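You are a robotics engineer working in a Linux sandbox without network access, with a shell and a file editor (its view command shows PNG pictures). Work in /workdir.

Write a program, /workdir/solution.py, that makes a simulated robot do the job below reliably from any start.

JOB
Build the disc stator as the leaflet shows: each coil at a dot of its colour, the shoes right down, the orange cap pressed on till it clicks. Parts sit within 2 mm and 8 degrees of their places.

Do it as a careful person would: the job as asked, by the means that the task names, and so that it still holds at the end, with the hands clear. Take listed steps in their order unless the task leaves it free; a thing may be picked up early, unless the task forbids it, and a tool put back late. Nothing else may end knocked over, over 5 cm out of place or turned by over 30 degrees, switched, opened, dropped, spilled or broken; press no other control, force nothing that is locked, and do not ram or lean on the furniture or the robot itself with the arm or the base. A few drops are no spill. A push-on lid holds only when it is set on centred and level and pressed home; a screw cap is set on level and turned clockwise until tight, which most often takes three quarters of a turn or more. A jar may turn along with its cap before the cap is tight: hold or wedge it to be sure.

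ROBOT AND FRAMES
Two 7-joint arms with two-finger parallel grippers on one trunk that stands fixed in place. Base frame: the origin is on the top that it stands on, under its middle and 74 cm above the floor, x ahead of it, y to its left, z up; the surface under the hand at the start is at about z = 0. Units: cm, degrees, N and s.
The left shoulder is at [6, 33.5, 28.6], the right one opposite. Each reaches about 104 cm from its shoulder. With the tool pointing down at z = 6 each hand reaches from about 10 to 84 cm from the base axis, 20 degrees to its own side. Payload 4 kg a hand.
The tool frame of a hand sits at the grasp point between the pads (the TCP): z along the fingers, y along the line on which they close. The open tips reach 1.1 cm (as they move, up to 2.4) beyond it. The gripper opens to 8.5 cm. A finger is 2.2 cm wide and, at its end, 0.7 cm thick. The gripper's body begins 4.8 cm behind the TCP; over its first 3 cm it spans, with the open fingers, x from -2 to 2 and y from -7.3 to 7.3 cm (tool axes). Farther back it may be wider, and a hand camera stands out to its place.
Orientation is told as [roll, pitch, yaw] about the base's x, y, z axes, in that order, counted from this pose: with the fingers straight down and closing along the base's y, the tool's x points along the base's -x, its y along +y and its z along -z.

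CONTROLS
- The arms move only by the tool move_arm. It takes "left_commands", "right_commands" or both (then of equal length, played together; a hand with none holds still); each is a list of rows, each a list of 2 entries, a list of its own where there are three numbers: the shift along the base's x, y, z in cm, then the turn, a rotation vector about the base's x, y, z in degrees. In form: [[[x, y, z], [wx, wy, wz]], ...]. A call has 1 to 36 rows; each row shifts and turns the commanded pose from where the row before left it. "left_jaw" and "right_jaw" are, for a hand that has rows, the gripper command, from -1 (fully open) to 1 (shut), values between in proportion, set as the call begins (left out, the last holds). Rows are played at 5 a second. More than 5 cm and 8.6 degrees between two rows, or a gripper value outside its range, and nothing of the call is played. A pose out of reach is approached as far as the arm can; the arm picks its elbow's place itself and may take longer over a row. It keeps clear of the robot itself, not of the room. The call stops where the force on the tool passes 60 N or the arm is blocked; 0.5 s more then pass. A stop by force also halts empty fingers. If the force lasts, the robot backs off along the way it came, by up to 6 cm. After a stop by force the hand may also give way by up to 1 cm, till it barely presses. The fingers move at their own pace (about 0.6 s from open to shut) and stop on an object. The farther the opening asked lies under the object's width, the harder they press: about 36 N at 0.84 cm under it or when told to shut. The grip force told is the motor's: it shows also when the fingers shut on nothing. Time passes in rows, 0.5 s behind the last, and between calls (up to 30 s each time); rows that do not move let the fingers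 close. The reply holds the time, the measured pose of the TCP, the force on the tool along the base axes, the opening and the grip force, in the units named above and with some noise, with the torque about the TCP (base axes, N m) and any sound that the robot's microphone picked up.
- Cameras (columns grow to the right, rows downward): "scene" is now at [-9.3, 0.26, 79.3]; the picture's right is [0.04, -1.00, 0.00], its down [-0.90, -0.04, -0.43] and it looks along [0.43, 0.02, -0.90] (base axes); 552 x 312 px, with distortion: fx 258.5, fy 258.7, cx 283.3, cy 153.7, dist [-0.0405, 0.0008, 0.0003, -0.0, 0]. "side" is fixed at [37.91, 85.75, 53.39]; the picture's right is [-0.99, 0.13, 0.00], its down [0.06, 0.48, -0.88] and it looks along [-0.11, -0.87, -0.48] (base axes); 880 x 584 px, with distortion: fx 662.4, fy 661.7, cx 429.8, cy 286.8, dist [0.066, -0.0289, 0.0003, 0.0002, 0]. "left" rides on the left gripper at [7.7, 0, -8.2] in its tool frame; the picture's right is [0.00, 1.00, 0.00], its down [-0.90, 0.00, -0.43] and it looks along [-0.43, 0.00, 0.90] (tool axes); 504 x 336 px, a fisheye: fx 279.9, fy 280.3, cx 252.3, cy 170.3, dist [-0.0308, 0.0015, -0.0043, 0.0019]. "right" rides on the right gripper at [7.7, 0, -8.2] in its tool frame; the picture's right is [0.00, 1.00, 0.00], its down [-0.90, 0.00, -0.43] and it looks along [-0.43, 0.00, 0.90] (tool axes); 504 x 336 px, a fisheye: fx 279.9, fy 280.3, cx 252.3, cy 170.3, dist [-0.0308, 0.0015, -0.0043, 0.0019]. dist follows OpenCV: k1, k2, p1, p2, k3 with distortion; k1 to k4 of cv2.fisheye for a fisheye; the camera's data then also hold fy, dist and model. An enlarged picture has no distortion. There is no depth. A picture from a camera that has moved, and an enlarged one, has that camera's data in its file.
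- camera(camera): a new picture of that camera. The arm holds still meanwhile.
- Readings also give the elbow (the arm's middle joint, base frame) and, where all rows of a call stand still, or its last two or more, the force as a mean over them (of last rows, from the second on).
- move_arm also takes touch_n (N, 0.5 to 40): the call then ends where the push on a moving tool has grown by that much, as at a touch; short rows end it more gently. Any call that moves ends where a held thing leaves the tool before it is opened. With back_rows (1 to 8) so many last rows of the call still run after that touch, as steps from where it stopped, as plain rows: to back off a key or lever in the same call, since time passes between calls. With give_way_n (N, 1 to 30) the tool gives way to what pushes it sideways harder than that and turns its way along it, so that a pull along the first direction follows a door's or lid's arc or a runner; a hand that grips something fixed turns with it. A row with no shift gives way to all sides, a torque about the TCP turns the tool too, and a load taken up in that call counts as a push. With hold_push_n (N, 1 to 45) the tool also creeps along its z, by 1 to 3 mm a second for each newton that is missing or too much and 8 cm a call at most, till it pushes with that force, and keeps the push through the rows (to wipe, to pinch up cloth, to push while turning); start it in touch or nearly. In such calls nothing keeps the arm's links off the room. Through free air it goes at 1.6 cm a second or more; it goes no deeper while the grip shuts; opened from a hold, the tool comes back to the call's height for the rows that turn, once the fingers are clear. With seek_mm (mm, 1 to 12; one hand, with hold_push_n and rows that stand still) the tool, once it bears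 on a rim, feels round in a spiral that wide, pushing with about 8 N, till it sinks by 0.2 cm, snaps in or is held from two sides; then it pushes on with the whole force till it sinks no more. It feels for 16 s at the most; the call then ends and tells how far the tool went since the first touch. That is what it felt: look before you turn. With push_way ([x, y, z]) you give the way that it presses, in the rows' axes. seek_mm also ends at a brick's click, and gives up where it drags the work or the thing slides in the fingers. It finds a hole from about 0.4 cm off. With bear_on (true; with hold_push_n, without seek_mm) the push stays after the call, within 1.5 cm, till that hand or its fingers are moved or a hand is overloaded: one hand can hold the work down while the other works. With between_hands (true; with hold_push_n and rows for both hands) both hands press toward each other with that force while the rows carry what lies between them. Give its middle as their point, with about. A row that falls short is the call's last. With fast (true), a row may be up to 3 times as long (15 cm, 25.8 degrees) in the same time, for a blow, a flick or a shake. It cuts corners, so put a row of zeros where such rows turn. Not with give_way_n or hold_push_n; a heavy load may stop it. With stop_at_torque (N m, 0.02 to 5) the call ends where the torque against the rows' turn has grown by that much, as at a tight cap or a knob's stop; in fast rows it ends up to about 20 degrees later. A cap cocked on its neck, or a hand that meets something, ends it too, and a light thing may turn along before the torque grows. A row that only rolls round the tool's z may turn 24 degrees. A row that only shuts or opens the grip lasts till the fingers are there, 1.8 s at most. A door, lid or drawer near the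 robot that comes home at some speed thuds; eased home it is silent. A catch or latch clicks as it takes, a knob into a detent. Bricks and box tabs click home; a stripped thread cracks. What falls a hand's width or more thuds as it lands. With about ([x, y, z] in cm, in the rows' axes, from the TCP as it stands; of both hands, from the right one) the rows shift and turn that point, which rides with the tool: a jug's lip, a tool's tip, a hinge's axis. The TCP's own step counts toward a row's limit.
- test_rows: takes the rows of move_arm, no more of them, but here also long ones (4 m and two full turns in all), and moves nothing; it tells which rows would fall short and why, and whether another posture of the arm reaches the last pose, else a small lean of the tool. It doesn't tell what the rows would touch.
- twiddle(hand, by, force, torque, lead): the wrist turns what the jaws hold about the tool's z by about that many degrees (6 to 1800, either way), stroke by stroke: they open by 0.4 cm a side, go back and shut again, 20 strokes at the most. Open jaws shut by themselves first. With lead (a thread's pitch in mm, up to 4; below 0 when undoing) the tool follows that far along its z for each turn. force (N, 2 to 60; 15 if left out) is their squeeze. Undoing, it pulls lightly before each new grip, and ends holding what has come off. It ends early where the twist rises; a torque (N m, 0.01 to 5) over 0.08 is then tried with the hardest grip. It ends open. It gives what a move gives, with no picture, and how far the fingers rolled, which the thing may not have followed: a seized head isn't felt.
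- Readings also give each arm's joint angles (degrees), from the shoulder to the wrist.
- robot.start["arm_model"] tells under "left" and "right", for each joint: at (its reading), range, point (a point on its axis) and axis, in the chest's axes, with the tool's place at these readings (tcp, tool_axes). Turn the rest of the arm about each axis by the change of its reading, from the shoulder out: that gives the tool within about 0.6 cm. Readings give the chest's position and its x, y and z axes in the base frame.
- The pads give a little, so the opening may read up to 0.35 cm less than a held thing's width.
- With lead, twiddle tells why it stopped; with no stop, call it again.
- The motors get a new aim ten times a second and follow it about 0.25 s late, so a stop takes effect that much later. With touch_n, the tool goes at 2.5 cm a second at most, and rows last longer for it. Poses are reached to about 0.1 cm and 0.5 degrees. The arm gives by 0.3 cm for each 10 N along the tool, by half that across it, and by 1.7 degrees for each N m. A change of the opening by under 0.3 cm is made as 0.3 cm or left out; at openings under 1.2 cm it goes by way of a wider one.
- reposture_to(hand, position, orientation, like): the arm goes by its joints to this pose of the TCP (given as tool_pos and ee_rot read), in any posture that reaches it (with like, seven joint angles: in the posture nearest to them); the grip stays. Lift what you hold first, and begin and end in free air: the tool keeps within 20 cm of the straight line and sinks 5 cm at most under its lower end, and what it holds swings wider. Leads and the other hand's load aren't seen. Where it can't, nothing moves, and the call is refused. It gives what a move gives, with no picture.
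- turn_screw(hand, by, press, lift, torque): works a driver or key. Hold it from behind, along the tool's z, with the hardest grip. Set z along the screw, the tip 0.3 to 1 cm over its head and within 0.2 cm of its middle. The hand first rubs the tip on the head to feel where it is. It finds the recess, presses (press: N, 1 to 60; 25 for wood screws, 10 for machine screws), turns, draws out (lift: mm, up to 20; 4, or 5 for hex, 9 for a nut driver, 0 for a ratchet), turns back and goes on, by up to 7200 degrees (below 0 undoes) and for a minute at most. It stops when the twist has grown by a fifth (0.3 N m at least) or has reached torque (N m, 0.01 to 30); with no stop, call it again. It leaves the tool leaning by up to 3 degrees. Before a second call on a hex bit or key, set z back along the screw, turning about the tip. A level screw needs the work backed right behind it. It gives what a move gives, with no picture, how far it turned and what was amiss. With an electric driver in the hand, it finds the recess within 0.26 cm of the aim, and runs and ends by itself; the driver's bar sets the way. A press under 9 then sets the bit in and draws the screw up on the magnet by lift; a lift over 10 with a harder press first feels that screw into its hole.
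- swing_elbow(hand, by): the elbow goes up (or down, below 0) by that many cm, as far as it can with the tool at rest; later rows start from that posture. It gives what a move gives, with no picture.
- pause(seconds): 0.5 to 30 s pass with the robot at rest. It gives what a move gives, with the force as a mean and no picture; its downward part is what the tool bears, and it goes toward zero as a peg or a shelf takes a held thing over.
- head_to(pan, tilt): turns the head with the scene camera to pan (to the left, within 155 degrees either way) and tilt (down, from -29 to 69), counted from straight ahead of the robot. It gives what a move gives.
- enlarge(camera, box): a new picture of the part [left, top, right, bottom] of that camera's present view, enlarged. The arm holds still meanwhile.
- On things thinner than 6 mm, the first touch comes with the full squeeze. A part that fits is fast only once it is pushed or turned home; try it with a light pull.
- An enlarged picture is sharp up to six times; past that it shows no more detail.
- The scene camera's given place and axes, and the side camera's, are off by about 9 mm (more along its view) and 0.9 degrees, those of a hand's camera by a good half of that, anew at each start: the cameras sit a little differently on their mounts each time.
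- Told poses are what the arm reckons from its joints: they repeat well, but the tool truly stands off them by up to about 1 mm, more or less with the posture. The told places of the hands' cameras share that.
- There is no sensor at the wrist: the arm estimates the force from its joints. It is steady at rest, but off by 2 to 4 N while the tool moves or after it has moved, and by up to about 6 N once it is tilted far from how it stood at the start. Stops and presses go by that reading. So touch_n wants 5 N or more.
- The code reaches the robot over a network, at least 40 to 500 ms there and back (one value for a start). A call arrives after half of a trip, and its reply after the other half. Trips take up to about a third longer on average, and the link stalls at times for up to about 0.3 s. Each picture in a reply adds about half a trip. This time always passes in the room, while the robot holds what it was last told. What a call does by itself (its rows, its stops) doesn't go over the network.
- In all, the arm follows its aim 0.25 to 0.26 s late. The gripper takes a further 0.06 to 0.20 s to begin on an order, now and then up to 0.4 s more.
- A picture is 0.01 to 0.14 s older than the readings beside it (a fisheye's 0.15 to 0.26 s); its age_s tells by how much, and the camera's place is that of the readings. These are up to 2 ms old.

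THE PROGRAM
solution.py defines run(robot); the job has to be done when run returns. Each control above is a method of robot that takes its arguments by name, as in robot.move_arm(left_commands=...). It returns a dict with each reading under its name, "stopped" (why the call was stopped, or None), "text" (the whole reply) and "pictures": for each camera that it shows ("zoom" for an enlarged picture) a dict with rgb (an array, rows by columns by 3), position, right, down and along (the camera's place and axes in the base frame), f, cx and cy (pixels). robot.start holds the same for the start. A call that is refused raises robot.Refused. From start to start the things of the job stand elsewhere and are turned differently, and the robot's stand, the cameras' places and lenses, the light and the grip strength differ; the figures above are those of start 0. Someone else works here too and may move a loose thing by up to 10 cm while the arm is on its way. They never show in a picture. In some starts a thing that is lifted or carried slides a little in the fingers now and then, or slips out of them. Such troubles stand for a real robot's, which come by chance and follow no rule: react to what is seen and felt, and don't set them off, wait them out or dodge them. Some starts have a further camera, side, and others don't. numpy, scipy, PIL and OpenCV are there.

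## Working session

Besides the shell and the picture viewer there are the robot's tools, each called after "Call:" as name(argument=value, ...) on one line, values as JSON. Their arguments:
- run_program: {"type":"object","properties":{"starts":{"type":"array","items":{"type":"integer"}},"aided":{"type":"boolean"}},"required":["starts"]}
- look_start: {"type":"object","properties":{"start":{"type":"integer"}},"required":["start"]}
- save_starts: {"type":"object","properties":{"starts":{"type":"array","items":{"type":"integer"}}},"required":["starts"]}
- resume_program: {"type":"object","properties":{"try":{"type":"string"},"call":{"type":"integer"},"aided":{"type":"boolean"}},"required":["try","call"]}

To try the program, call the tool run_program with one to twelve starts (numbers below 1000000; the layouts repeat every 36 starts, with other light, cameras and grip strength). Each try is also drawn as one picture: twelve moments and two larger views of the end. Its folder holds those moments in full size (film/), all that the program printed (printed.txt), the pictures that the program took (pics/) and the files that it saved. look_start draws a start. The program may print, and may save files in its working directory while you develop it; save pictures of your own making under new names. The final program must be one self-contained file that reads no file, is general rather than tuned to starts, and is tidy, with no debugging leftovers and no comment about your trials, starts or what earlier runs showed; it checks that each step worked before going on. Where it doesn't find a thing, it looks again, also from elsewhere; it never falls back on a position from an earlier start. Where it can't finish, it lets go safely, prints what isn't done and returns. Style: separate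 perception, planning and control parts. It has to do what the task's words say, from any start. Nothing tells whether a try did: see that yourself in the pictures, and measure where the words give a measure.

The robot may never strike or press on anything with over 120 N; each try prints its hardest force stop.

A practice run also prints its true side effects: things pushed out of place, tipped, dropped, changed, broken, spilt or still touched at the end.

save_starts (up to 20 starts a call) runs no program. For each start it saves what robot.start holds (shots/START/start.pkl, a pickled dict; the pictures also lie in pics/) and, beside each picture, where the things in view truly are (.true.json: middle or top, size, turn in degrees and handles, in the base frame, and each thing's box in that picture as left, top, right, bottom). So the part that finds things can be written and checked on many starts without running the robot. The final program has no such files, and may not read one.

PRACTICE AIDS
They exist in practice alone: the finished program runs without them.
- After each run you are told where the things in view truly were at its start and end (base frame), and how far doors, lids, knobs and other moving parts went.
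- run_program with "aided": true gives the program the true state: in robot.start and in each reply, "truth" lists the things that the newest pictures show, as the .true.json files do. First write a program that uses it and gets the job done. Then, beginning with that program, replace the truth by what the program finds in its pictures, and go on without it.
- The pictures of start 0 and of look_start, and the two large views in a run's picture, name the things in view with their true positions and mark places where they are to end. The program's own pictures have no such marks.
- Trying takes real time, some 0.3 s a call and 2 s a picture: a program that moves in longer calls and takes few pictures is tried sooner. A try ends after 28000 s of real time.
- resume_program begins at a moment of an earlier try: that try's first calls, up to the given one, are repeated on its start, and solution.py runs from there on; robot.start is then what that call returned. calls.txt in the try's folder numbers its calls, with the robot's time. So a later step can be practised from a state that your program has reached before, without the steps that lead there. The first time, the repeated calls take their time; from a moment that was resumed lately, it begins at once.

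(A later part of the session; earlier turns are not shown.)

```bash
cd /workdir && cat src/s4*
```

```text
# =============================================================================
# Planning: reach and clearance
# =============================================================================

JOINT_MARGIN = 4.0
FINGER_PLAY = 1.4       # how much wider than a part the fingers open to take it
TIGHT_PLAY = 0.55       # the same where there is little room
STEEPEST = 56           # the farthest that the tool leans
STAND_OFF = 4.0         # how far short of a grasp the hand takes its last look


class Linkage:
    """The kinematics of one arm, for many poses at a time."""

    def __init__(self, model, chest):
        self.limits = np.array(model["range"], float)
        self.axes = unit(np.array(model["axis"], float))
        self.points = np.vstack([model["point"], model["tcp"]]) + chest
        points, rotations = self.frames(-np.array([model["at"]]))
        self.points = points[0]
        self.axes = np.round([rotations[0, k] @ self.axes[k] for k in range(7)])
        self.flange = np.round(rotations[0, 6] @ np.transpose(model["tool_axes"]))
        self.signs = self.axes.sum(1)
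        self.upper, self.fore, self.hand = np.diff(self.points[1::2, 2])
        self.shoulder = np.array([*self.points[0, :2], self.points[1, 2]])

    def frames(self, joints):
        """The places of the joints and the tool, and the rotations of the links."""
        points, rotations = [np.tile(self.points[0], (len(joints), 1))], [np.eye(3)]
        for k in range(7):
            rotations.append(rotations[-1] @ turn(self.axes[k], joints[:, k]))
            points.append(points[-1] + rotations[-1] @ (self.points[k + 1] - self.points[k]))
        return np.stack(points, 1), np.stack(rotations[1:], 1)

    def wrists(self, poses):
        return poses[..., :3, 3] - self.hand * poses[..., :3, 2]

    def solve(self, poses):
        """The joint angles with the elbow up, and how far they keep from their limits."""
        wrists, joints = self.wrists(poses), np.zeros((len(poses), 7))
        aim = wrists - self.shoulder
        for _ in range(4):
            span = ((aim ** 2).sum(1) - self.upper ** 2 - self.fore ** 2) / (2 * self.upper * self.fore)
            elbow = np.arccos(np.clip(span, -1, 1))
            lift = np.arctan2(np.hypot(aim[:, 0], aim[:, 1]), aim[:, 2])
            lift -= np.arctan2(self.fore * np.sin(elbow), self.upper + self.fore * np.cos(elbow))
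            joints[:, [0, 1, 3]] = np.degrees([np.arctan2(aim[:, 1], aim[:, 0]), lift, elbow]).T
            joints[:, [0, 1, 3]] *= self.signs[[0, 1, 3]]
            points, rotations = self.frames(joints)
            miss = wrists - points[:, 5]
            aim = aim + np.clip(miss, -3, 3)
        rest = np.swapaxes(rotations[:, 3], 1, 2) @ poses[:, :3, :3] @ self.flange.T
        joints[:, 4:] = self.signs[4:] * np.degrees([
            np.arctan2(rest[:, 1, 2], rest[:, 0, 2]), np.arccos(np.clip(rest[:, 2, 2], -1, 1)),
            np.arctan2(rest[:, 2, 1], -rest[:, 2, 0])]).T
        margin = np.minimum(joints - self.limits[:, 0], self.limits[:, 1] - joints)
        margin[:, 3] = np.minimum(margin[:, 3], joints[:, 3] - 15)
        margin[:, 5] = np.minimum(margin[:, 5], joints[:, 5] - 10)
        return joints, np.where(np.linalg.norm(miss, axis=1) < 0.3, margin.min(1), -90)

    def swing(self, start, goal, rolls):
        """Poses from start to goal that go round the arm's base; rolls are the last joint's angles."""
        ends, share = np.array([start, goal]), np.linspace(0, 1, 30)
        out = (self.wrists(ends) - self.shoulder)[:, :2]
        bearings = np.degrees(np.arctan2(out[:, 1], out[:, 0]))
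        own = turn(Z, -bearings) @ ends[:, :3, :3] @ turn(Z, -self.signs[6] * np.asarray(rolls))
        bearing, radius, roll, height = (np.interp(share, (0, 1), v) for v in (
            bearings, np.linalg.norm(out, axis=1), rolls, ends[:, 2, 3]))
        rotations = turn(Z, bearing) @ spin(share[:, None] * spin_of(own[1] @ own[0].T)) @ own[0]
        rotations = rotations @ turn(Z, self.signs[6] * roll)
        positions = self.shoulder + turn(Z, bearing)[:, :, 0] * radius[:, None] + self.hand * rotations[:, :, 2]
        positions[:, 2] = height
        return make_pose(positions, rotations)


@dataclass
class Block:
    """An obstacle: a box about its pose, with its upright edges rounded."""
    pose: np.ndarray
    half: tuple
    rounding: float = 0.0
    berth: float = 0.0

    def __post_init__(self):
        self.size = np.linalg.norm(self.half) + self.berth

    def gaps(self, points):
        out = np.abs((points - self.pose[:3, 3]) @ self.pose[:3, :3]) - self.half
        level = out[..., :2] + self.rounding
        level = np.linalg.norm(np.maximum(level, 0), axis=-1) + np.minimum(level.max(-1), 0) - self.rounding
        outside = np.hypot(np.maximum(level, 0), np.maximum(out[..., 2], 0))
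        return outside + np.minimum(np.maximum(level, out[..., 2]), 0) - self.berth


def column(foot, head, radius, berth=1.5):
    foot, head = np.array(foot, float), np.array(head, float)
    rotation = Rotation.align_vectors([head - foot], [Z])[0].as_matrix()
    return Block(make_pose((foot + head) / 2, rotation), (radius, radius, np.linalg.norm(head - foot) / 2),
                 radius, berth)


def blocks_of(thing):
    if thing.shape is LEAFLET:
        return [Block(thing.pose @ flat_pose(0, 0, -6), (*LEAFLET.half, 6), berth=1.5)]
    blocks = []
    for prism in thing.shape.prisms:
        centre = prism.outline.mean(0)
        frame = flat_pose(0, 0, 0, np.degrees(np.arctan2(*centre[::-1])) if np.linalg.norm(centre) > 2 else 0)
        outline = placed(prism.outline, inverse(frame))
        half = np.ptp(outline, axis=0) / 2
        rounding = 0 if len(outline) == 4 else half.min() * (1 if np.isclose(*half) else 0.6)
        middle = flat_pose(*(outline.min(0) + half), (prism.top + prism.bottom) / 2)
        blocks.append(Block(thing.pose @ frame @ middle, (*(half + thing.doubt), (prism.top - prism.bottom) / 2),
                            rounding + thing.doubt))
    return blocks


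HEAD_MOUNT = [column((0, 0, 0), (0, 0, 5.5), 5.3), column((0, 0, 0), (-9, 0, 75), 2.3),
              Block(flat_pose(2.0, 0, 9.5), (5.3, 2.5, 2.3), berth=1.5)]


def load_balls(load):
    """Balls that cover a held thing, whose pose is given in the tool's frame."""
    corners = carry(load.pose, load.shape.corners)
    return np.column_stack([corners, np.zeros(len(corners))])[::max(1, len(corners) // 30) | 1]


class Space:
    """Where one arm may go among the given things."""

    def __init__(self, linkages, hand, things, shunned=()):
        self.linkage, self.shunned = linkages[hand], shunned
        self.trunk = HEAD_MOUNT + [column(arm.shoulder * (1, 1, 0), arm.shoulder + 6 * Z, 5.0)
                                   for arm in linkages.values()]
        self.trunk += [column(arm.shoulder, arm.shoulder + 45 * Z, 7.0) for name, arm in linkages.items()
                       if name != hand]
        self.blocks = self.trunk + [block for thing in things for block in blocks_of(thing)]

    def gaps(self, poses, balls, blocks=None):
        """How clear the balls keep in each pose, up to 4 cm: of the given blocks, or of the table and all."""
        centres = carry(poses, balls[:, :3])
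        gaps = centres[..., 2] - balls[:, 3] + (4 if blocks else 0)
        for block in blocks or self.blocks:
            near = np.linalg.norm(centres - block.pose[:3, 3], axis=-1) - balls[:, 3] < block.size + 4
            if near.any():
                gaps[near] = np.minimum(gaps[near], block.gaps(centres[near]) - balls[np.nonzero(near)[1], 3])
        return np.minimum(gaps.min(-1), 4)

    def costs(self, poses, balls, least=0.03, back=0.0):
        """How awkward each pose is, with the way back from it along the tool; infinite if it can't be."""
        costs = np.zeros(len(poses))
        for failed in self.shunned:
            near = np.linalg.norm(poses[:, :3, 3] - failed[:3, 3], axis=1) < 7
            costs += near * (10 + 40 * (np.linalg.norm(spin_of(poses[:, :3, :3] @ failed[:3, :3].T), axis=1) < 25))
        for pose in [poses] + [poses @ flat_pose(0, 0, -back * share) for share in (0.4, 1) if back]:
            margins = self.linkage.solve(pose)[1]
            costs[margins < JOINT_MARGIN] = np.inf
            open_ = np.isfinite(costs)
            gaps = self.gaps(pose[open_], balls)
            costs[open_] += np.where(gaps < least, np.inf, 0.5 * np.maximum(0, 20 - margins[open_]))
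            costs[open_] += 2 * np.maximum(0, 3 - self.gaps(pose[open_], balls, self.trunk))
        return costs

    def raised(self, way, balls, least, floor):
        """A way, lifted just as far as it takes to keep clear and above a floor; None if lifting does not help."""
        lifts = np.array([0, 0.7, 1.5, 2.5, 4, 6, 9, 13, 18, 24, 31])
        tried = shifted(way[:, None], lifts[:, None] * Z)
        free = self.gaps(tried.reshape(-1, 4, 4), balls).reshape(len(way), -1) > least
        if not free.any(1).all():
            return None
        needs = np.maximum(lifts[free.argmax(1)], floor - way[:, 2, 3])
        apart = np.linalg.norm(way[:, None, :2, 3] - way[:, :2, 3], axis=2)
        return shifted(way, np.outer((needs - np.maximum(apart - 2.5, 0)).max(1), Z))

    def route(self, start, roll, goal, balls, below=()):
        """A short and low way for the tool, as poses, that passes little over the things below; None if none is free."""
        direct = self.linkage.swing(start, goal, (roll, self.linkage.solve(goal[None])[0][0, 6]))
        tight = min(0.3, self.gaps(np.array([start, goal]), balls).min() - 0.1)
        arch = np.minimum(1, 1.6 * np.sin(np.linspace(0, np.pi, len(direct))))
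        aside = turn(Z, np.arange(0, 360, 45)) @ X

        def through(bulge, least, floor):
            way = self.raised(shifted(direct, np.outer(arch, bulge)), balls, least, floor)
            if way is None:
                return None
            poses = np.concatenate([straight(start, way[0], 4), way, straight(way[-1], goal, 4)])
            joints, margins = self.linkage.solve(poses[4:])
            smooth = margins[3:].min() > 0 and np.abs(np.diff(joints, axis=0)).max() < 60
            return poses if smooth and self.gaps(poses, balls).min() > tight - 0.1 else None

        def cost(poses):
            over = sum(np.linalg.norm(poses[:, :2, 3] - thing.middle[:2], axis=1) < thing.shape.radius + 2
                       for thing in below)
            return np.linalg.norm(np.diff(poses[:, :3, 3], axis=0), axis=1) @ (1 + 0.15 * poses[:, 2, 3] + 4 * over)[1:]

        groups = [[0 * Z], [*5 * aside, *12 * aside], 22 * aside]
        if below:
            groups[:2] = [groups[0] + groups[1]]
        for least, floor, bulges in itertools.product((1.2, tight), (0, 20, 36), groups):
            ways = [way for way in (through(bulge, least, floor) for bulge in bulges) if way is not None]
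            if ways:
                return min(ways, key=cost)
        return None

    def viewpoint(self, point, away, like, balls):
        """A pose from which the hand's camera sees a point from about above, turned nearly as like is."""
        leans = [np.eye(3)] + [turn(turn(Z, way) @ Y, lean) for lean in (12, 24, 36, 48) for way in range(0, 360, 30)]
        rotations = (np.array(leans)[:, None] @ turn(Z, np.arange(0, 360, 20)) @ TOOL_DOWN).reshape(-1, 3, 3)
        rotations = np.concatenate([like[None, :3, :3], rotations])
        sight = turn(Y, -12) @ Z
        poses = make_pose(point - rotations @ (CAMERA + away * sight), rotations)
        line = [(*(CAMERA + length * sight), -0.7) for length in np.arange(3, away - 6, 2.0)]
        costs = self.costs(poses, np.vstack([balls, line]), least=1.0)
        costs += np.degrees(np.arccos(np.clip(-(rotations @ sight)[:, 2], -1, 1)))
        costs += 0.15 * np.linalg.norm(spin_of(rotations @ like[:3, :3].T), axis=1)
        return poses[costs.argmin()] if np.isfinite(costs.min()) else None


def straight(start, goal, count):
    """Poses along the straight way from start to goal, without the start."""
    share = np.arange(1, count + 1)[:, None] / count
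    rotations = spin(share * spin_of(goal[:3, :3] @ start[:3, :3].T)) @ start[:3, :3]
    return make_pose(start[:3, 3] + share * (goal[:3, 3] - start[:3, 3]), rotations)


# =============================================================================
# Planning: grasps
# =============================================================================

@dataclass
class Plan:
    """Take a thing with a hand in a pose, and bring it to a goal: its seat, or a better place to lie."""
    hand: str
    grasp: np.ndarray
    width: float
    play: float
    goal: np.ndarray
    cost: float
    seats: bool


def taking_costs(space, grasps, width):
    """What each grasp costs, and how much wider than the thing the fingers can open for it."""
    roomy = space.costs(grasps, hand_balls(width + FINGER_PLAY), least=-0.02, back=STAND_OFF)
    costs, narrow = roomy.copy(), np.isinf(roomy)
    costs[narrow] = 25 + space.costs(grasps[narrow], hand_balls(width + TIGHT_PLAY), least=-0.08, back=STAND_OFF)
    return costs, np.where(narrow, TIGHT_PLAY, FINGER_PLAY)


def fitting_grasps(thing):
    """Grasps from above that leave room for the fingers in the stator: poses, width and leans.

    Only the disc is taken with a lean, as it may be too big to be set down on the way.
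    """
    shape = thing.shape
    width = 2 * shape.grip.outline[:, 0].max()
    ways = [(yaw, 0) for yaw in ((90, 270) if shape.period == 360 else range(0, 360, 15))]
    ways += itertools.product(range(30, 360, 60), (-21, -14, -7, 7, 14, 21) if shape is DISC else ())
    yaws, leans = np.transpose(ways)
    rotations = turn(Z, yaws) @ turn(Y, leans) @ TOOL_DOWN
    tips = np.outer(shape.pinch + 0.8 * HALF_FINGER * np.abs(rotations[:, 2, 0]), Z)
    return thing.pose @ make_pose(tips - finger_reach(width) * rotations[:, :, 2], rotations), width, np.abs(leans)


def contacts(outline, way):
    """The two points of an outline, as nearly opposite as can be, that jaws closing along a way press on."""
    points = along_outline(outline, 0.05)[0]
    across, aside = points @ way, points @ (way[1], -way[0])
    one, other = np.flatnonzero(across > across.max() - 0.01), np.flatnonzero(across < across.min() + 0.01)
    awry = np.abs(aside[one, None] - aside[other]) + 0.1 * np.abs(aside[one, None] + aside[other])
    first, second = np.unravel_index(awry.argmin(), awry.shape)
    return points[[one[first], other[second]]]


def leaning_grasps(thing):
    """All grasps across a thing, however it lies, as groups of: poses, width, costs."""
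    shape, tilt, axes = thing.shape, tilt_of(thing.pose), thing.pose[:3, :3]
    prism = shape.grip if tilt < 40 else shape.widest
    floor = carry(thing.pose, shape.corners)[:, 2].min()
    ways = turn(Z, (0, 90 - FLANK, 90, 90 + FLANK) if shape.period == 360 else range(0, 180, 15))[:, :, 0] @ axes.T
    if 8 < tilt < 172:
        ways = np.vstack([ways[np.abs(ways[:, 2]) < 0.25], unit(np.cross(axes[:, 2], Z))])
    lows = floor + np.array((shape.pinch, 0.5) if tilt < 8 else (0.1, 0.6, 1.2))
    for way in ways:
        ends = contacts(prism.outline, (way @ axes)[:2])
        ends = carry(thing.pose, np.insert(ends, 2, (prism.top + prism.bottom) / 2, axis=1))
        middle, width = np.maximum(ends.mean(0), (-np.inf, -np.inf, floor + 0.5)), (ends[0] - ends[1]) @ way
        awry = (ends[0] - ends[1] - width * way) / 2
        poses, costs = [], []
        for side, lean, room in itertools.product((1, -1), range(-STEEPEST, STEEPEST + 1, 7), middle[2] - lows):
            closing = side * unit(way * (1, 1, 0))
            rotation = turn(closing, lean) @ np.transpose([np.cross(closing, -Z), closing, -Z])
            sine, cosine = np.sin(np.radians(abs(lean))), np.cos(np.radians(lean))
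            spread = np.abs(awry @ rotation)
            inward = min(HALF_FINGER, max(0.55 * (room - 0.15) / max(sine, 0.01), 0.35 + spread[0]))
            depth = min(1.1, (room - inward * sine) / cosine)
            if depth > spread[2]:
                tip = middle + rotation @ ((HALF_FINGER - inward) * np.sign(rotation[2, 0]), 0, depth)
                poses.append(make_pose(tip - finger_reach(width) * rotation[:, 2], rotation))
                costs.append(0.4 * abs(lean) + 20 * max(0, 0.6 - min(depth - spread[2], inward - spread[0])))
        unsteady = 9 * abs((way @ axes)[1]) * (shape.period == 360) + 25 * np.linalg.norm(awry) + 60 * abs(way[2])
        if poses and width + FINGER_PLAY < 8.5:
            yield np.array(poses), width, np.array(costs) + unsteady


def plan_fitting(space, hand, thing, seats):
    """The best way to take an upright thing straight to one of its seats, or None."""
    if not thing.upright:
        return None
    grasps, width, leans = fitting_grasps(thing)
    taking, plays = taking_costs(space, grasps, width)
    taking += leans
    rolls = space.linkage.solve(grasps)[0][:, 6]
    plans = []
    for seat in seats if np.isfinite(taking).any() else ():
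        setting = seat @ inverse(thing.pose) @ grasps
        joints, margins = space.linkage.solve(setting)
        costs = taking + space.costs(shifted(setting, 6 * Z), hand_balls(width)) + 1.5 * np.maximum(0, 20 - margins)
        costs += 0.02 * np.abs(joints[:, 6] - rolls)
        costs += 0.5 * (distance(seat, thing.pose) - min(distance(other, thing.pose) for other in seats))
        costs[margins < JOINT_MARGIN] = np.inf
        best = costs.argmin()
        if costs[best] < np.inf:
            plans.append(Plan(hand, grasps[best], width, plays[best], seat, costs[best], True))
    return min(plans, key=lambda plan: plan.cost, default=None)


def righted(thing, grasp):
    """The most upright rotation in which a grasp can set a thing down; the tool's lean and its tilt then."""
    back = -grasp[:3, 2] @ thing.pose[:3, :3]
    rotation = turn(X, 180) if thing.shape.reversible and back[2] < 0 else np.eye(3)
    back = rotation @ back
    lean = np.degrees(np.arccos(np.clip(back[2], -1, 1)))
    if lean > STEEPEST + 1:
        return spin(unit(np.cross(back, Z)) * (lean - STEEPEST)) @ rotation, STEEPEST, lean - STEEPEST
    return rotation, lean, 0.0


def plan_laying(space, thing, grasp, width, spots, spot_costs):
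    """The best pose on one of the spots in which a grasp can set a thing down, upright if possible, and its cost."""
    rotations = turn(Z, np.arange(0, 360, 20)) @ righted(thing, grasp)[0]
    goals = np.concatenate([thing.shape.lying(rotations, *spot[:2]) for spot in spots])
    setting = goals @ inverse(thing.pose) @ grasp
    costs = np.repeat(spot_costs, len(rotations))
    costs += space.costs(setting, hand_balls(width + FINGER_PLAY), least=0.1, back=STAND_OFF)
    costs += 0.02 * np.abs(space.linkage.solve(setting)[0] - space.linkage.solve(grasp[None])[0])[:, 6]
    return goals[costs.argmin()], costs.min()


def plan_shifting(space, hand, thing, spots, spot_costs):
    """The best way to take a thing, however it lies, and set it down on one of the spots."""
    options = []
    for grasps, width, costs in leaning_grasps(thing):
        taking, plays = taking_costs(space, grasps, width)
        for k in np.flatnonzero(taking < np.inf):
            _, lean, tilt = righted(thing, grasps[k])
            options.append((costs[k] + taking[k] + 0.3 * lean + (40 + 2 * tilt) * (tilt > 0), grasps[k], width, plays[k]))
    best = None
    for cost, grasp, width, play in sorted(options, key=lambda option: option[0])[:150]:
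        if best and best.cost <= cost + spot_costs.min() + 1:
            break
        goal, laying = plan_laying(space, thing, grasp, width, spots, spot_costs)
        if cost + laying < (best.cost if best else np.inf):
            best = Plan(hand, grasp, width, play, goal, cost + laying, False)
    return best
```

```bash
cd /workdir && cat src/s5* src/s6*
```

```text
# =============================================================================
# Control
# =============================================================================

PARKING_HEIGHT = 41.0
HIGH_ROAD = 38.0        # above everything on the bench
TOUCH = 7.0


class Setback(Exception):
    """A step that did not work, and may be tried anew."""


class Failure(Exception):
    """The job cannot be finished."""


class Dropped(Setback):
    def __init__(self, thing):
        super().__init__(f"the {thing.shape.name} slipped out of the fingers")
        self.thing = thing


def jaw_for(opening):
    return float(np.clip(1 - opening / 4.25, -1, 1))


def rows_along(start, poses, step, swivel=8.0):
    """Rows for move_arm that lead from start through the poses, at an even pace."""
    poses = np.concatenate([start[None], poses])
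    turns = spin_of(poses[1:, :3, :3] @ np.swapaxes(poses[:-1, :3, :3], 1, 2))
    shifts = np.diff(poses[:, :3, 3], axis=0)
    lengths = np.maximum(np.linalg.norm(shifts, axis=1) / step, np.linalg.norm(turns, axis=1) / swivel)
    marks = np.concatenate([[0], np.cumsum(lengths + 1e-6)])
    at = np.linspace(0, marks[-1], max(1, int(np.ceil(marks[-1] - 0.01))) + 1)
    k = np.clip(np.searchsorted(marks, at) - 1, 0, len(lengths) - 1)
    share = ((at - marks[k]) / np.diff(marks)[k])[:, None]
    positions, rotations = poses[k, :3, 3] + share * shifts[k], spin(share * turns[k]) @ poses[k, :3, :3]
    return np.stack([np.diff(positions, axis=0), spin_of(rotations[1:] @ np.swapaxes(rotations[:-1], 1, 2))], 1)


class Body:
    """The robot's controls, told in poses and views."""

    def __init__(self, robot):
        self.robot, self.reading = robot, dict(robot.start)
        chest = np.array(robot.start["chest position"])
        self.linkages = {hand: Linkage(robot.start["arm_model"][hand], chest) for hand in HANDS}
        self.clicks = 0         # how often something was heard to snap in
        self.mounts = {}        # how each hand's camera sits off its told place
        self.tints = {camera: tint_of(picture) for camera, picture in robot.start["pictures"].items()}
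        self.hand_pictures = {hand: (self.tool(hand), robot.start["pictures"][hand]) for hand in HANDS}

    def call(self, control, **arguments):
        try:
            reply = getattr(self.robot, control)(**arguments)
        except self.robot.Refused as refusal:
            raise Setback(f"{control} was refused: {refusal}") from refusal
        self.reading.update(reply)
        self.clicks += any(line.startswith("heard") and ("snap" in line or "click" in line)
                           for line in reply["text"].splitlines())
        return reply

    def tool(self, hand):
        rotation = Rotation.from_euler("xyz", self.reading[f"{hand}_ee_rot"], degrees=True).as_matrix()
        return make_pose(self.reading[f"{hand}_tool_pos"], rotation @ TOOL_DOWN)

    def joints(self, hand):
        return np.array(self.reading[f"{hand}_joint angles"])

    def opening(self, hand):
        return self.reading[f"{hand}_opening"]

    def play(self, hand, rows, opening=None, **options):
        """Plays rows, and tells why they stopped, if they did."""
        if opening is not None:
            options[f"{hand}_jaw"] = jaw_for(opening)
        for part in np.array_split(rows, -(-len(rows) // 36)):
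            stopped = self.call("move_arm", **{f"{hand}_commands": part.tolist()}, **options)["stopped"]
            if stopped:
                return stopped
        return None

    def follow(self, hand, poses, step=4.0, settle=0, **options):
        rows = rows_along(self.tool(hand), np.reshape(poses, (-1, 4, 4)), step)
        return self.play(hand, np.concatenate([rows, np.zeros((settle, 2, 3))]), **options)

    def stay(self, hand, rows=1, **options):
        return self.play(hand, np.zeros((rows, 2, 3)), **options)

    def reposture(self, hand, pose):
        angles = Rotation.from_matrix(pose[:3, :3] @ TOOL_DOWN).as_euler("xyz", degrees=True)
        like = self.linkages[hand].solve(pose[None])[0][0]
        self.call("reposture_to", hand=hand, position=pose[:3, 3].tolist(), orientation=angles.tolist(),
                  like=like.tolist())

    def at(self, hand, pose, within=0.6):
        tool = self.tool(hand)
        return np.linalg.norm(tool[:3, 3] - pose[:3, 3]) < within and angle_between(tool, pose) < 5 * within

    def picture(self, camera, box=None):
        if box is None:
            return self.call("camera", camera=camera)["pictures"][camera]
        return self.call("enlarge", camera=camera, box=[int(v) for v in box])["pictures"]["zoom"]

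    def hand_view(self, hand, points, margin):
        """What a hand's camera sees, enlarged to the given points and a margin round them."""
        tool, tint = self.tool(hand), self.tints[hand]
        correction = tool @ self.mounts.get(hand, np.eye(4)) @ inverse(tool)
        first_tool, first_picture = self.hand_pictures[hand]
        whole = View(first_picture, tint, correction @ tool @ inverse(first_tool))
        pixels, away = whole.project(points), np.linalg.norm(points - whole.eye, axis=1).mean()
        half = np.minimum(max(45, np.ptp(pixels, axis=0).max() / 2 + margin * whole.focal[0] / away), whole.size / 2)
        centre = np.clip((pixels.min(0) + pixels.max(0)) / 2, half, whole.size - half)
        picture = self.picture(hand, [*(centre - half), *(centre + half)])
        return View(picture, tint, correction, tool, fingers(tool, self.opening(hand)), away)


class Mover:
    """Moves one arm at a time over the bench, while the other is parked."""

    def __init__(self, body, bench):
        self.body, self.bench = body, bench
        self.hand = None        # the arm that is out
        self.load = None        # what it holds, in the tool's frame
        self.grip = 0.0         # the opening at which it took that
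        self.shunned = {hand: [] for hand in HANDS}     # poses that did not work out

    @property
    def tool(self):
        return self.body.tool(self.hand)

    def space(self, hand, but=()):
        things = [thing for thing in self.bench.obstacles() if thing not in but]
        return Space(self.body.linkages, hand, things, self.shunned[hand])

    def give_up(self, pose, why):
        self.shunned[self.hand].append(pose)
        raise Setback(why)

    def poised(self, hand, bearing, radius, roll):
        """A pose high above the bench, with the fingers down and the last joint near an angle."""
        linkage = self.body.linkages[hand]
        position = linkage.shoulder * (1, 1, 0) + turn(Z, bearing) @ (radius, 0, PARKING_HEIGHT)
        yaw = bearing + 180 - linkage.signs[6] * np.clip(roll, -140, 140)
        return make_pose(position, turn(Z, yaw) @ TOOL_DOWN)

    def parking_pose(self, hand):
        return self.poised(hand, 95 if hand == "left" else -95, 30, self.body.joints(hand)[6])

    def unfold(self):
        """Parks both arms from the start, with their elbows up."""
        for hand in HANDS:
            tool = self.body.tool(hand)
            self.body.follow(hand, shifted(tool, Z * max(0, PARKING_HEIGHT - tool[2, 3])))
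        for hand in HANDS:
            self.body.reposture(hand, self.parking_pose(hand))

    def park(self):
        if self.hand:
            self.travel(self.parking_pose(self.hand))
        self.hand = None

    def use(self, hand):
        if hand != self.hand:
            self.park()
            self.hand = hand

    def travel(self, goal, opening=None):
        """Brings the tool to a pose, round whatever is in the way; if need be by way of a fresh posture."""
        if opening is not None and abs(opening - self.body.opening(self.hand)) < 0.3:
            opening = None
        if not self.drive(goal, opening):
            if not self.drive(self.high_over(self.tool)):
                self.lift(max(0, HIGH_ROAD - self.tool[2, 3]), 4.0)
            self.body.reposture(self.hand, self.high_over(goal))
            self.check_load()
            if not self.drive(goal, opening):
                self.give_up(goal, "the arm did not reach its pose")

    def high_over(self, pose):
        """An easy pose high up, toward a given one."""
        linkage = self.body.linkages[self.hand]
        out = (pose[:3, 3] - linkage.shoulder) * (1, 1, 0)
        bearing = np.clip(np.degrees(np.arctan2(out[1], out[0])), *((-60, 95) if self.hand == "left" else (-95, 60)))
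        return self.poised(self.hand, bearing, 38, linkage.solve(pose[None])[0][0, 6])

    def drive(self, goal, opening=None):
        """Follows a free way to a pose, and tells whether it got there."""
        body, hand = self.body, self.hand
        balls = hand_balls(max(body.opening(hand), opening or 0))
        if self.load:
            balls = np.vstack([balls, load_balls(self.load)])
        below = [thing for thing in (self.bench.yoke, self.bench.tray) if thing and self.load]
        route = self.space(hand).route(self.tool, body.joints(hand)[6], goal, balls, below)
        if route is None:
            return False
        body.follow(hand, route, step=3.5 if self.load else 4.8, settle=1, opening=opening)
        self.check_load()
        return body.at(hand, goal)

    def slide(self, goal, step=2.5, opening=None):
        """A short straight move through free air."""
        self.body.follow(self.hand, goal, step=step, settle=1, opening=opening)
        self.check_load()
        if not self.body.at(self.hand, goal):
            self.give_up(goal, "the arm did not reach its pose")

    def feel(self, *legs):
        """Moves through legs of (pose, step), and tells whether it touched something on the way."""
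        starts = [self.tool] + [pose for pose, _ in legs]
        rows = np.concatenate([rows_along(start, pose[None], step) for start, (pose, step) in zip(starts, legs)])
        touched = self.body.play(self.hand, rows, touch_n=TOUCH)
        self.check_load()
        return touched is not None

    def back_off(self, length):
        self.body.follow(self.hand, self.tool @ flat_pose(0, 0, -length), step=1.5)

    def lift(self, height, step=1.5):
        self.body.follow(self.hand, shifted(self.tool, height * Z), step=step)
        self.check_load()

    def take(self, thing, grasp, width, play):
        """Goes down round a thing from the stand-off, and shuts the fingers on it."""
        self.feel((grasp @ flat_pose(0, 0, -0.6), 0.45), (grasp, 0.3))
        if not self.body.at(self.hand, grasp, 0.3):
            self.back_off(STAND_OFF)
            self.give_up(grasp, f"the fingers met something on the way to the {thing.shape.name}")
        self.body.stay(self.hand, opening=max(0, width - 1.5))
        if not -0.55 < self.body.opening(self.hand) - width < 0.3:
            self.let_go(width + play)
            self.back_off(STAND_OFF)
            raise Setback(f"the fingers did not shut on the {thing.shape.name}")
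        pose = inverse(self.tool) @ thing.pose
        off_centre = (inverse(grasp) @ thing.pose)[1, 3] - pose[1, 3]
        self.load, self.grip = Thing(thing.shape, shifted(pose, off_centre * Y)), self.body.opening(self.hand)

    def press(self, force):
        self.body.stay(self.hand, 5, hold_push_n=force)

    def wiggle(self):
        """Feels round for the way in, with a light push."""
        self.body.stay(self.hand, 3, hold_push_n=10, seek_mm=2, push_way=[0, 0, -1])
        self.check_load()

    def check_load(self):
        if self.load and self.body.opening(self.hand) < self.grip - 0.9:
            lost, self.load = Thing(self.load.shape, self.tool @ self.load.pose), None
            raise Dropped(lost)

    def let_go(self, opening):
        self.body.stay(self.hand, opening=opening)
        self.load = None


# =============================================================================
# What is known of the bench
# =============================================================================

WORK_RADIUS = 58.0
SEAT_HEIGHTS = {DISC: PLATE_TOP, **dict.fromkeys(COILS.values(), 1.7), SHOE: 2.8, RING: 2.8, CAP: 4.1}


class Bench:
    def __init__(self):
        self.nest = self.yoke = self.leaflet = self.tray = None
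        self.dots = None        # the colour at each tooth
        self.loose = []         # parts that lie about
        self.built = []         # parts in the stator, in the yoke's frame
        self.vacated = []       # places where parts have lain
        self.lost = []          # parts that were last seen or held here
        self.refuted = []       # sightings that a close look did not bear out

    def fixtures(self):
        return [thing for thing in (self.nest, self.yoke, self.leaflet, self.tray) if thing]

    def stator(self):
        return [Thing(part.shape, self.yoke.pose @ part.pose) for part in self.built]

    def obstacles(self):
        return self.fixtures() + self.stator() + self.loose

    def missing(self, shape):
        return NEEDED[shape] - sum(part.shape is shape for part in self.built)

    def known(self, shapes):
        return [thing for thing in self.loose if thing.shape in shapes]

    def note(self, things, doubt):
        """Takes in sightings; each replaces what was thought to lie there, and the weakest of too many is dropped."""
        for thing in distinct(things):
            if any(old.shape is thing.shape and distance(old.middle, thing.middle) < 1.5 for old in self.refuted):
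                continue
            rivals = [old for old in self.loose if np.linalg.norm(old.middle - thing.middle) < 2.2]
            if all(old.doubt >= doubt if old.shape is thing.shape else old.score < thing.score for old in rivals):
                self.loose = [old for old in self.loose if old not in rivals]
                self.loose.append(Thing(thing.shape, self.resting(thing), thing.score, doubt))
            if len(self.known([thing.shape])) > self.missing(thing.shape):
                self.loose.remove(min(self.known([thing.shape]), key=lambda thing: thing.score))

    def refute(self, thing):
        self.loose.remove(thing)
        self.refuted.append(thing)

    def on_stator(self, point):
        return distance(point, self.yoke.pose) < 7.5

    def seat_near(self, thing):
        """The open seat that a part lies in or right above, if there is one."""
        pose = inverse(self.yoke.pose) @ thing.pose
        return next((seat for seat in self.seats(thing.shape) if distance(seat, pose) < 0.4 and tilt_of(pose) < 10
                     and (not thing.shape.period or abs(wrap(yaw_of(pose) - yaw_of(seat))) < 8)), None)

    def seats(self, shape):
        """The poses that are still open to a part, in the yoke's frame."""
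        lift = flat_pose(0, 0, SEAT_HEIGHTS[shape])
        if shape.period < 360:
            return [lift @ flat_pose(0, 0, 0, 60 * k) for k in range(6)]
        taken = [part.pose for part in self.built if part.shape is shape]
        return [lift @ slot for slot, colour in zip(SLOTS, self.dots) if shape in (SHOE, COILS[colour])
                and all(distance(slot, pose) > 1 for pose in taken)]

    def floors(self, shape, point):
        """The heights on which a part near a point may rest."""
        def outside(thing):
            return (np.abs(carry(inverse(thing.pose), point[None])[0, :2]) - thing.shape.half).max()

        if self.on_stator(point):
            top = POST_TOP if shape.period < 360 else TOOTH_TOP + 0.7 * (self.missing(SHOE) < 6)
            return sorted({SEAT_HEIGHTS[shape], TOOTH_TOP, top})
        if outside(self.nest) < 1:
            return 0.0, NEST.height
        if self.tray and outside(self.tray) < -1.2:
            return (TRAY_FLOOR, TRAY_TOP) if shape is SHOE else (TRAY_TOP,)
        if self.tray and outside(self.tray) < 1:
            return 0.0, TRAY_FLOOR
        return (0.0,)

    def resting(self, thing):
        """A part's measured pose, made to agree with the floor under it."""
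        propped = self.on_stator(thing.middle) and not thing.upright
        return thing.levelled(() if propped else self.floors(thing.shape, thing.middle))

    def spots(self):
        """Places that are surely on the table, as they lie between the things on it."""
        places = [*self.vacated, *(thing.middle for thing in self.fixtures() + self.loose if thing.score > 0.6)]
        spots = self.nest.pose[:3, 3] * (1, 1, 0) + grid(45, 3)
        return spots[Delaunay(np.vstack([places, X, Y])[:, :2]).find_simplex(spots[:, :2]) >= 0]
```

```bash
cd /workdir && cat src/s7*
```

```text
# =============================================================================
# Looking
# =============================================================================

PLAUSIBLE = 0.34        # the least score at which a sighting is taken in
# Where a hand's camera is calibrated: its turn, how far from the yoke, how far beside it.
STATIONS = ((130, 24, (0, 0)), (45, 17, (-4, 3)), (-45, 23, (-3, -4)), (-130, 16, (0, 0)),
            (-90, 27, (0, 0)), (0, 20, (0, 0)), (90, 21, (0, 0)))


class Scout:
    """Takes pictures and keeps the bench up to date with them."""

    def __init__(self, body, bench, mover):
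        self.body, self.bench, self.mover = body, bench, mover

    def use(self, hand):
        """Brings an arm out, with its camera calibrated."""
        self.mover.use(hand)
        if hand not in self.body.mounts:
            self.calibrate()

    def overview(self, pan, tilt):
        self.body.call("head_to", pan=float(pan), tilt=float(tilt))
        return self.body.picture("scene")

    def find_fixtures(self):
        """Finds the nest, the leaflet and the tray with the head's camera."""
        bench = self.bench
        for pan, tilt in ((0, 55), (40, 55), (-40, 55), (0, 40), (80, 60), (-80, 60)):
            view = View(self.overview(pan, tilt), self.body.tints["scene"])
            centre = view.on_level(view.size * (0.5, 0.65), 0)
            nests = [nest for nest in sightings(view, NEST, centre, 50) if nest.score > 0.6]
            if nests:
                break
        else:
            raise Failure("the nest with the yoke was not found")
        bench.nest = Thing(NEST, nests[0].levelled([0]))
        bench.yoke = Thing(YOKE, bench.nest.pose)
        bench.leaflet = find_leaflet(view, bench.nest)
        self.find_tray(view, bench.nest.middle, 42, 0.5)

    def find_tray(self, view, centre, radius, doubt):
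        bench = self.bench
        for tray in sightings(view, TRAY, centre, radius, [bench.leaflet]):
            least = bench.tray.score - 0.2 * bench.tray.doubt if bench.tray else 0.4
            if tray.score > least and distance(tray.pose, bench.nest.pose) > 12:
                bench.tray = Thing(TRAY, tray.levelled([0]), tray.score, doubt)

    def survey(self, shapes, pan=0):
        """Looks over the bench for loose parts, in enlarged pictures of the head's camera."""
        bench, centre = self.bench, self.bench.nest.middle
        self.mover.park()
        picture = self.overview(0.5 * np.degrees(np.arctan2(centre[1], centre[0])) + pan, 55)
        tint = self.body.tints["scene"]
        nests = [nest for nest in matches(View(picture, tint), NEST, centre, 5) if nest.score > 0.5]
        correction = make_pose((centre - nests[0].middle) * (1, 1, 0) if nests else (0, 0, 0))
        whole, cover = View(picture, tint, correction), [bench.leaflet, Thing(COVER, bench.yoke.pose)]
        found = sightings(whole, DISC, centre, 45, cover)[:1] if DISC in shapes else []
        cover += found
        places = centre + grid(WORK_RADIUS, 4)
        for box in tiles(whole.project(places[whole.clear(places, cover)]), whole.size):
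            view = View(self.body.picture("scene", box), tint, correction)
            corners = view.on_level(view.size * np.array([(0, 0), (0, 1), (1, 0), (1, 1)]), 0)
            middle = corners.mean(0)
            radius = min(40, np.linalg.norm(corners - middle, axis=1).max())
            for shape in shapes:
                if shape is not DISC:
                    found += sightings(view, shape, middle, radius, cover, 8 if shape is SHOE else 3,
                                       shape.rests if shape is SHOE or bench.built else None)
        bench.note([thing for thing in found
                    if thing.score > PLAUSIBLE and distance(thing.middle, centre) < WORK_RADIUS], 0.6)

    def viewpoint(self, hand, point, away, like=None, but=()):
        like = self.body.tool(hand) if like is None else like
        return self.mover.space(hand, but).viewpoint(point, away, like, hand_balls(8.5))

    def look_at(self, point, away, like=None, opening=None, hands=HANDS):
        """Brings a hand's camera over a point, if it can with the arm that is out, or the first one named."""
        first = hands[0] if len(hands) == 1 else self.mover.hand
        for hand in sorted(hands, key=lambda hand: (hand != first, distance(self.body.linkages[hand].shoulder, point))):
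            for length in (away, away + 8):
                pose = self.viewpoint(hand, point, length, like)
                if pose is not None:
                    if hand != self.mover.hand:
                        self.use(hand)
                    return self.mover.travel(pose, opening)
        raise Setback("a place is out of the hand cameras' reach")

    def scan(self, shapes, point, twist=0, radius=14):
        """Looks for parts on the table round a point with a hand's camera, turned by twist from how it stands."""
        bench = self.bench
        like = make_pose(rotation=turn(Z, twist)) @ self.mover.tool if twist and self.mover.hand else None
        self.look_at(point * (1, 1, 0), 27, like, 8.5)
        view = self.body.hand_view(self.mover.hand, point[None] * (1, 1, 0), radius + 2)
        if SHOE in shapes and (not bench.tray or bench.tray.doubt > 0.1):
            self.find_tray(view, point, radius, 0.1)
        cover = [bench.leaflet, Thing(COVER, bench.yoke.pose)]
        for shape in shapes:
            found = sightings(view, shape, point, radius, cover, 9 if shape is SHOE else 4, shape.rests)
            if twist and len(bench.known([shape])) < bench.missing(shape):
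                found += sightings(view, shape, point, radius, cover, 3, shape.leanings, PROPPED)
            bench.note([thing for thing in found if thing.score > PLAUSIBLE], 0.3)

    def scan_stator(self, shapes, twist=0):
        """Looks for parts that lie on the stator but are not built in."""
        bench, centre = self.bench, self.bench.yoke.middle
        like = make_pose(rotation=turn(Z, twist)) @ self.mover.tool if self.mover.hand else None
        self.look_at(centre, 24, like, 8.5)
        view = self.body.hand_view(self.mover.hand, centre[None], 11)
        for shape in shapes:
            places, reach = ([centre], 9) if shape is DISC else (blobs(view, shape, centre, 10, (), 9, 3.0), 2)
            places = [place for place in places
                      if all(part.shape is not shape or distance(part.middle, place) > 1 for part in bench.stator())]
            found = sum((self.identify(view, shape, place, reach)[:1] for place in places[:3]), [])
            bench.note([thing for thing in found if thing.score > PLAUSIBLE], 0.3)

    def identify(self, view, shape, point, reach):
        """Ways in which a loose part may lie near a point, the best first."""
        bench, found = self.bench, []
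        floors, stator = bench.floors(shape, point), bench.stator()
        for rests, slack in ((shape.rests, LOOSE if bench.on_stator(point) else RESTING), (shape.leanings, PROPPED)):
            found += [thing for thing in matches(view, shape, point, reach, stator, floors, rests, slack)
                      if all(np.linalg.norm(part.middle - thing.middle) > 1 for part in stator if part.shape is shape)]
            if any(thing.convincing for thing in found):
                break
        return sorted(found, key=credit, reverse=True)

    def look_for(self, thing):
        """Looks for a part near where it was last seen or held."""
        bench, shapes = self.bench, [thing.shape]
        before = [known.middle for known in bench.known(shapes)]
        for twist in (0, 120):
            if distance(thing.middle, bench.yoke.pose) < 14:
                self.scan_stator(shapes, twist)
            self.scan(shapes, thing.middle, twist)
            if any(known.score > 0.45 and all(distance(known.middle, old) > 2 for old in before)
                   for known in bench.known(shapes)):
                return

    def search(self, shapes):
        """Looks farther and farther afield till a part of one of these shapes is known."""
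        bench = self.bench

        def round_about(centre, reach, twist=0):
            places = centre + grid(reach, 17)
            places = places[np.argsort(np.linalg.norm(places - centre, axis=1))]
            return [partial(self.scan, shapes, place, twist) for place in places]

        looks = round_about(bench.tray.middle, 26) if SHOE in shapes and bench.tray else []
        looks += [partial(self.survey, shapes, pan) for pan in (0, 35, -35)]
        looks += [partial(self.scan_stator, shapes), *round_about(bench.yoke.middle, 52), bench.refuted.clear]
        looks += [partial(self.scan_stator, shapes, 120), *round_about(bench.yoke.middle + (8, 8, 0), 52, 90)]
        for look in looks:
            if bench.known(shapes):
                return
            with contextlib.suppress(Setback):
                look()
        if not bench.known(shapes):
            raise Failure(f"no {' or '.join(shape.name for shape in shapes)} was found")

    def calibrate(self):
        """Measures the yoke from several sides, and with it how the hand's camera is mounted."""
        body, bench, hand = self.body, self.bench, self.mover.hand
        linkage, centre = body.linkages[hand], bench.yoke.middle
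        out = centre - linkage.shoulder
        bearing = np.degrees(np.arctan2(out[1], out[0])) + 180
        way = -linkage.signs[6] * np.sign(body.joints(hand)[6])
        views, yokes = [], []
        for yaw, away, aside in STATIONS:
            like = make_pose(rotation=turn(Z, bearing + way * yaw) @ TOOL_DOWN)
            self.look_at(centre - like[:3, :2] @ aside, away, like, 8.5, [hand])
            view = body.hand_view(hand, carry(flat_pose(*centre[:2]), YOKE.corners), 1 if views else 3)
            found = matches(view, YOKE, centre, 2 if views else 4, floors=(-1.6, -0.8, 0, 0.8, 1.6), slack=UNSURE)
            best = max(found, key=lambda yoke: yoke.score, default=None)
            if best and best.score > 0.65:
                views.append(view)
                yokes.append(best)
                centre = best.middle
            if len(views) == 4:
                break
        if len(views) < 3:
            raise Setback("the yoke could not be measured")
        mount, pose = calibrate(views, yokes)
        body.mounts[hand] = mount
        if bench.dots is None:
            shift = (pose[:3, 3] - bench.nest.pose[:3, 3]) * (1, 1, 0)
            for thing in bench.obstacles():
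                thing.pose = shifted(thing.pose, shift)
            bench.yoke.pose = pose
            for view in views:
                view.pose = view.tool @ mount @ inverse(view.tool) @ view.told
            bench.dots = dot_colours(views, bench.yoke)

    def inspect(self, thing, like=None, hands=HANDS):
        """Looks closely at a loose part and its neighbours: the view, and the ways in which it may lie."""
        bench, shape = self.bench, thing.shape
        self.look_at(thing.middle, 15 + 1.5 * shape.radius, like, hands=hands)
        view = self.body.hand_view(self.mover.hand, thing.middle[None], shape.radius + 6)
        found = self.identify(view, shape, thing.middle, 2.5)
        if not found or found[0].score < PLAUSIBLE:
            bench.refute(thing)
            if thing.score > 0.5:
                bench.lost.append(thing)
            raise Setback(f"the {shape.name} is not where it was")
        thing.pose, thing.score, thing.doubt = bench.resting(found[0]), found[0].score, 0
        for other in bench.loose:
            if other.doubt and distance(other.middle, thing.middle) < 7.5 and view.shows(other.middle, 30):
                seen = matches(view, other.shape, other.middle, 1.5, floors=bench.floors(other.shape, other.middle)[:1])
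                if seen and seen[0].score > 0.5:
                    other.pose, other.doubt = bench.resting(seen[0]), 0.1
        return view, [option for option in found[:8] if credit(option) > 0.4 * credit(found[0])]

    def confirm(self, thing, first, options):
        """Settles a part's pose with a second view."""
        bench, shape = self.bench, thing.shape
        view = self.body.hand_view(self.mover.hand, thing.middle[None], shape.radius + 3)

        def best_of(things):
            views, stator = [first, view], bench.stator()
            return max((judged(views, fit(views, option, PROPPED, stator, reach=0.4), stator) for option in things),
                       key=credit)

        best = best_of(options)
        if not best.convincing:
            best = best_of([best, *self.identify(view, shape, thing.middle, 2)[:6]])
        if best.score < 0.28:
            raise Setback(f"the {shape.name} does not lie as it seemed to")
        close = fit([view], Thing(shape, bench.resting(best)), RESTING, bench.stator(), reach=0.4)
        thing.pose, thing.score = bench.resting(close if close.score > best.score - 0.15 else best), best.score

    def measure_load(self, points=np.zeros((0, 3))):
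        """Measures how the held part sits in the fingers, in a picture that shows the points too."""
        mover, tool = self.mover, self.mover.tool
        part = Thing(mover.load.shape, tool @ mover.load.pose)
        view = self.body.hand_view(mover.hand, np.vstack([points, carry(part.pose, part.shape.corners)]), 0.8)
        part = refit(view, part, (0.3, 0.05, 0.15, 0.7, 3, 1.5), (), tool[:3, :3])
        if part.score > 0.3:
            mover.load = Thing(part.shape, inverse(tool) @ part.pose, part.score)
        return view, part

    def measure_yoke(self, view, others=()):
        """Brings the yoke's pose up to date, as it can turn and shift a little in its nest."""
        bench, best = self.bench, None
        last = flat_pose(*bench.yoke.pose[:2, 3], 0, yaw_of(bench.yoke.pose))
        for x, y, yaw in ((0, 0, 0), (0, 0, 3), (0, 0, -3), (0.35, 0, 0), (-0.35, 0, 0), (0, 0.35, 0), (0, -0.35, 0),
                          (0, 0, 7), (0, 0, -7)):
            yoke = fit([view], Thing(YOKE, last @ flat_pose(x, y, 0, yaw)), (0.2, 0.2, 0.1, 0.15, 0.15, 1.5),
                       [*others, *bench.stator()])
            if best is None or yoke.score > best.score + 0.05:
                best = yoke
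            if best.score > 0.7:
                break
        if best.score > 0.3:
            bench.yoke.pose = flat_pose(*best.pose[:3, 3], yaw_of(best.pose))

    def measure_hover(self, seat):
        """Measures the held part and the yoke under it in one picture."""
        yoke = self.bench.yoke
        rim = carry(yoke.pose, YOKE.corners)
        near = np.linalg.norm(rim - (yoke.pose @ seat)[:3, 3], axis=1) < 9
        view, part = self.measure_load(rim[near & ((rim - yoke.middle) @ self.mover.tool[:3, 0] > -2)])
        self.measure_yoke(view, [part])

    def measure_seated(self, shape, seat):
        """A part as it shows at its seat, from where the hand is."""
        bench = self.bench
        view = self.body.hand_view(self.mover.hand, carry(bench.yoke.pose, YOKE.corners), 0.5)
        self.measure_yoke(view, [Thing(shape, bench.yoke.pose @ seat)])
        others = [bench.yoke, *bench.stator()]
        tries = [Thing(shape, shifted(bench.yoke.pose @ seat, height * Z)) for height in (0, 0.6, 1.2, 2.0)]
        found = [judged([view], fit([view], thing, (0.15, 0.15, 0.5, 2, 2, 3), others), others) for thing in tries]
        return max(found, key=lambda thing: thing.score)
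```

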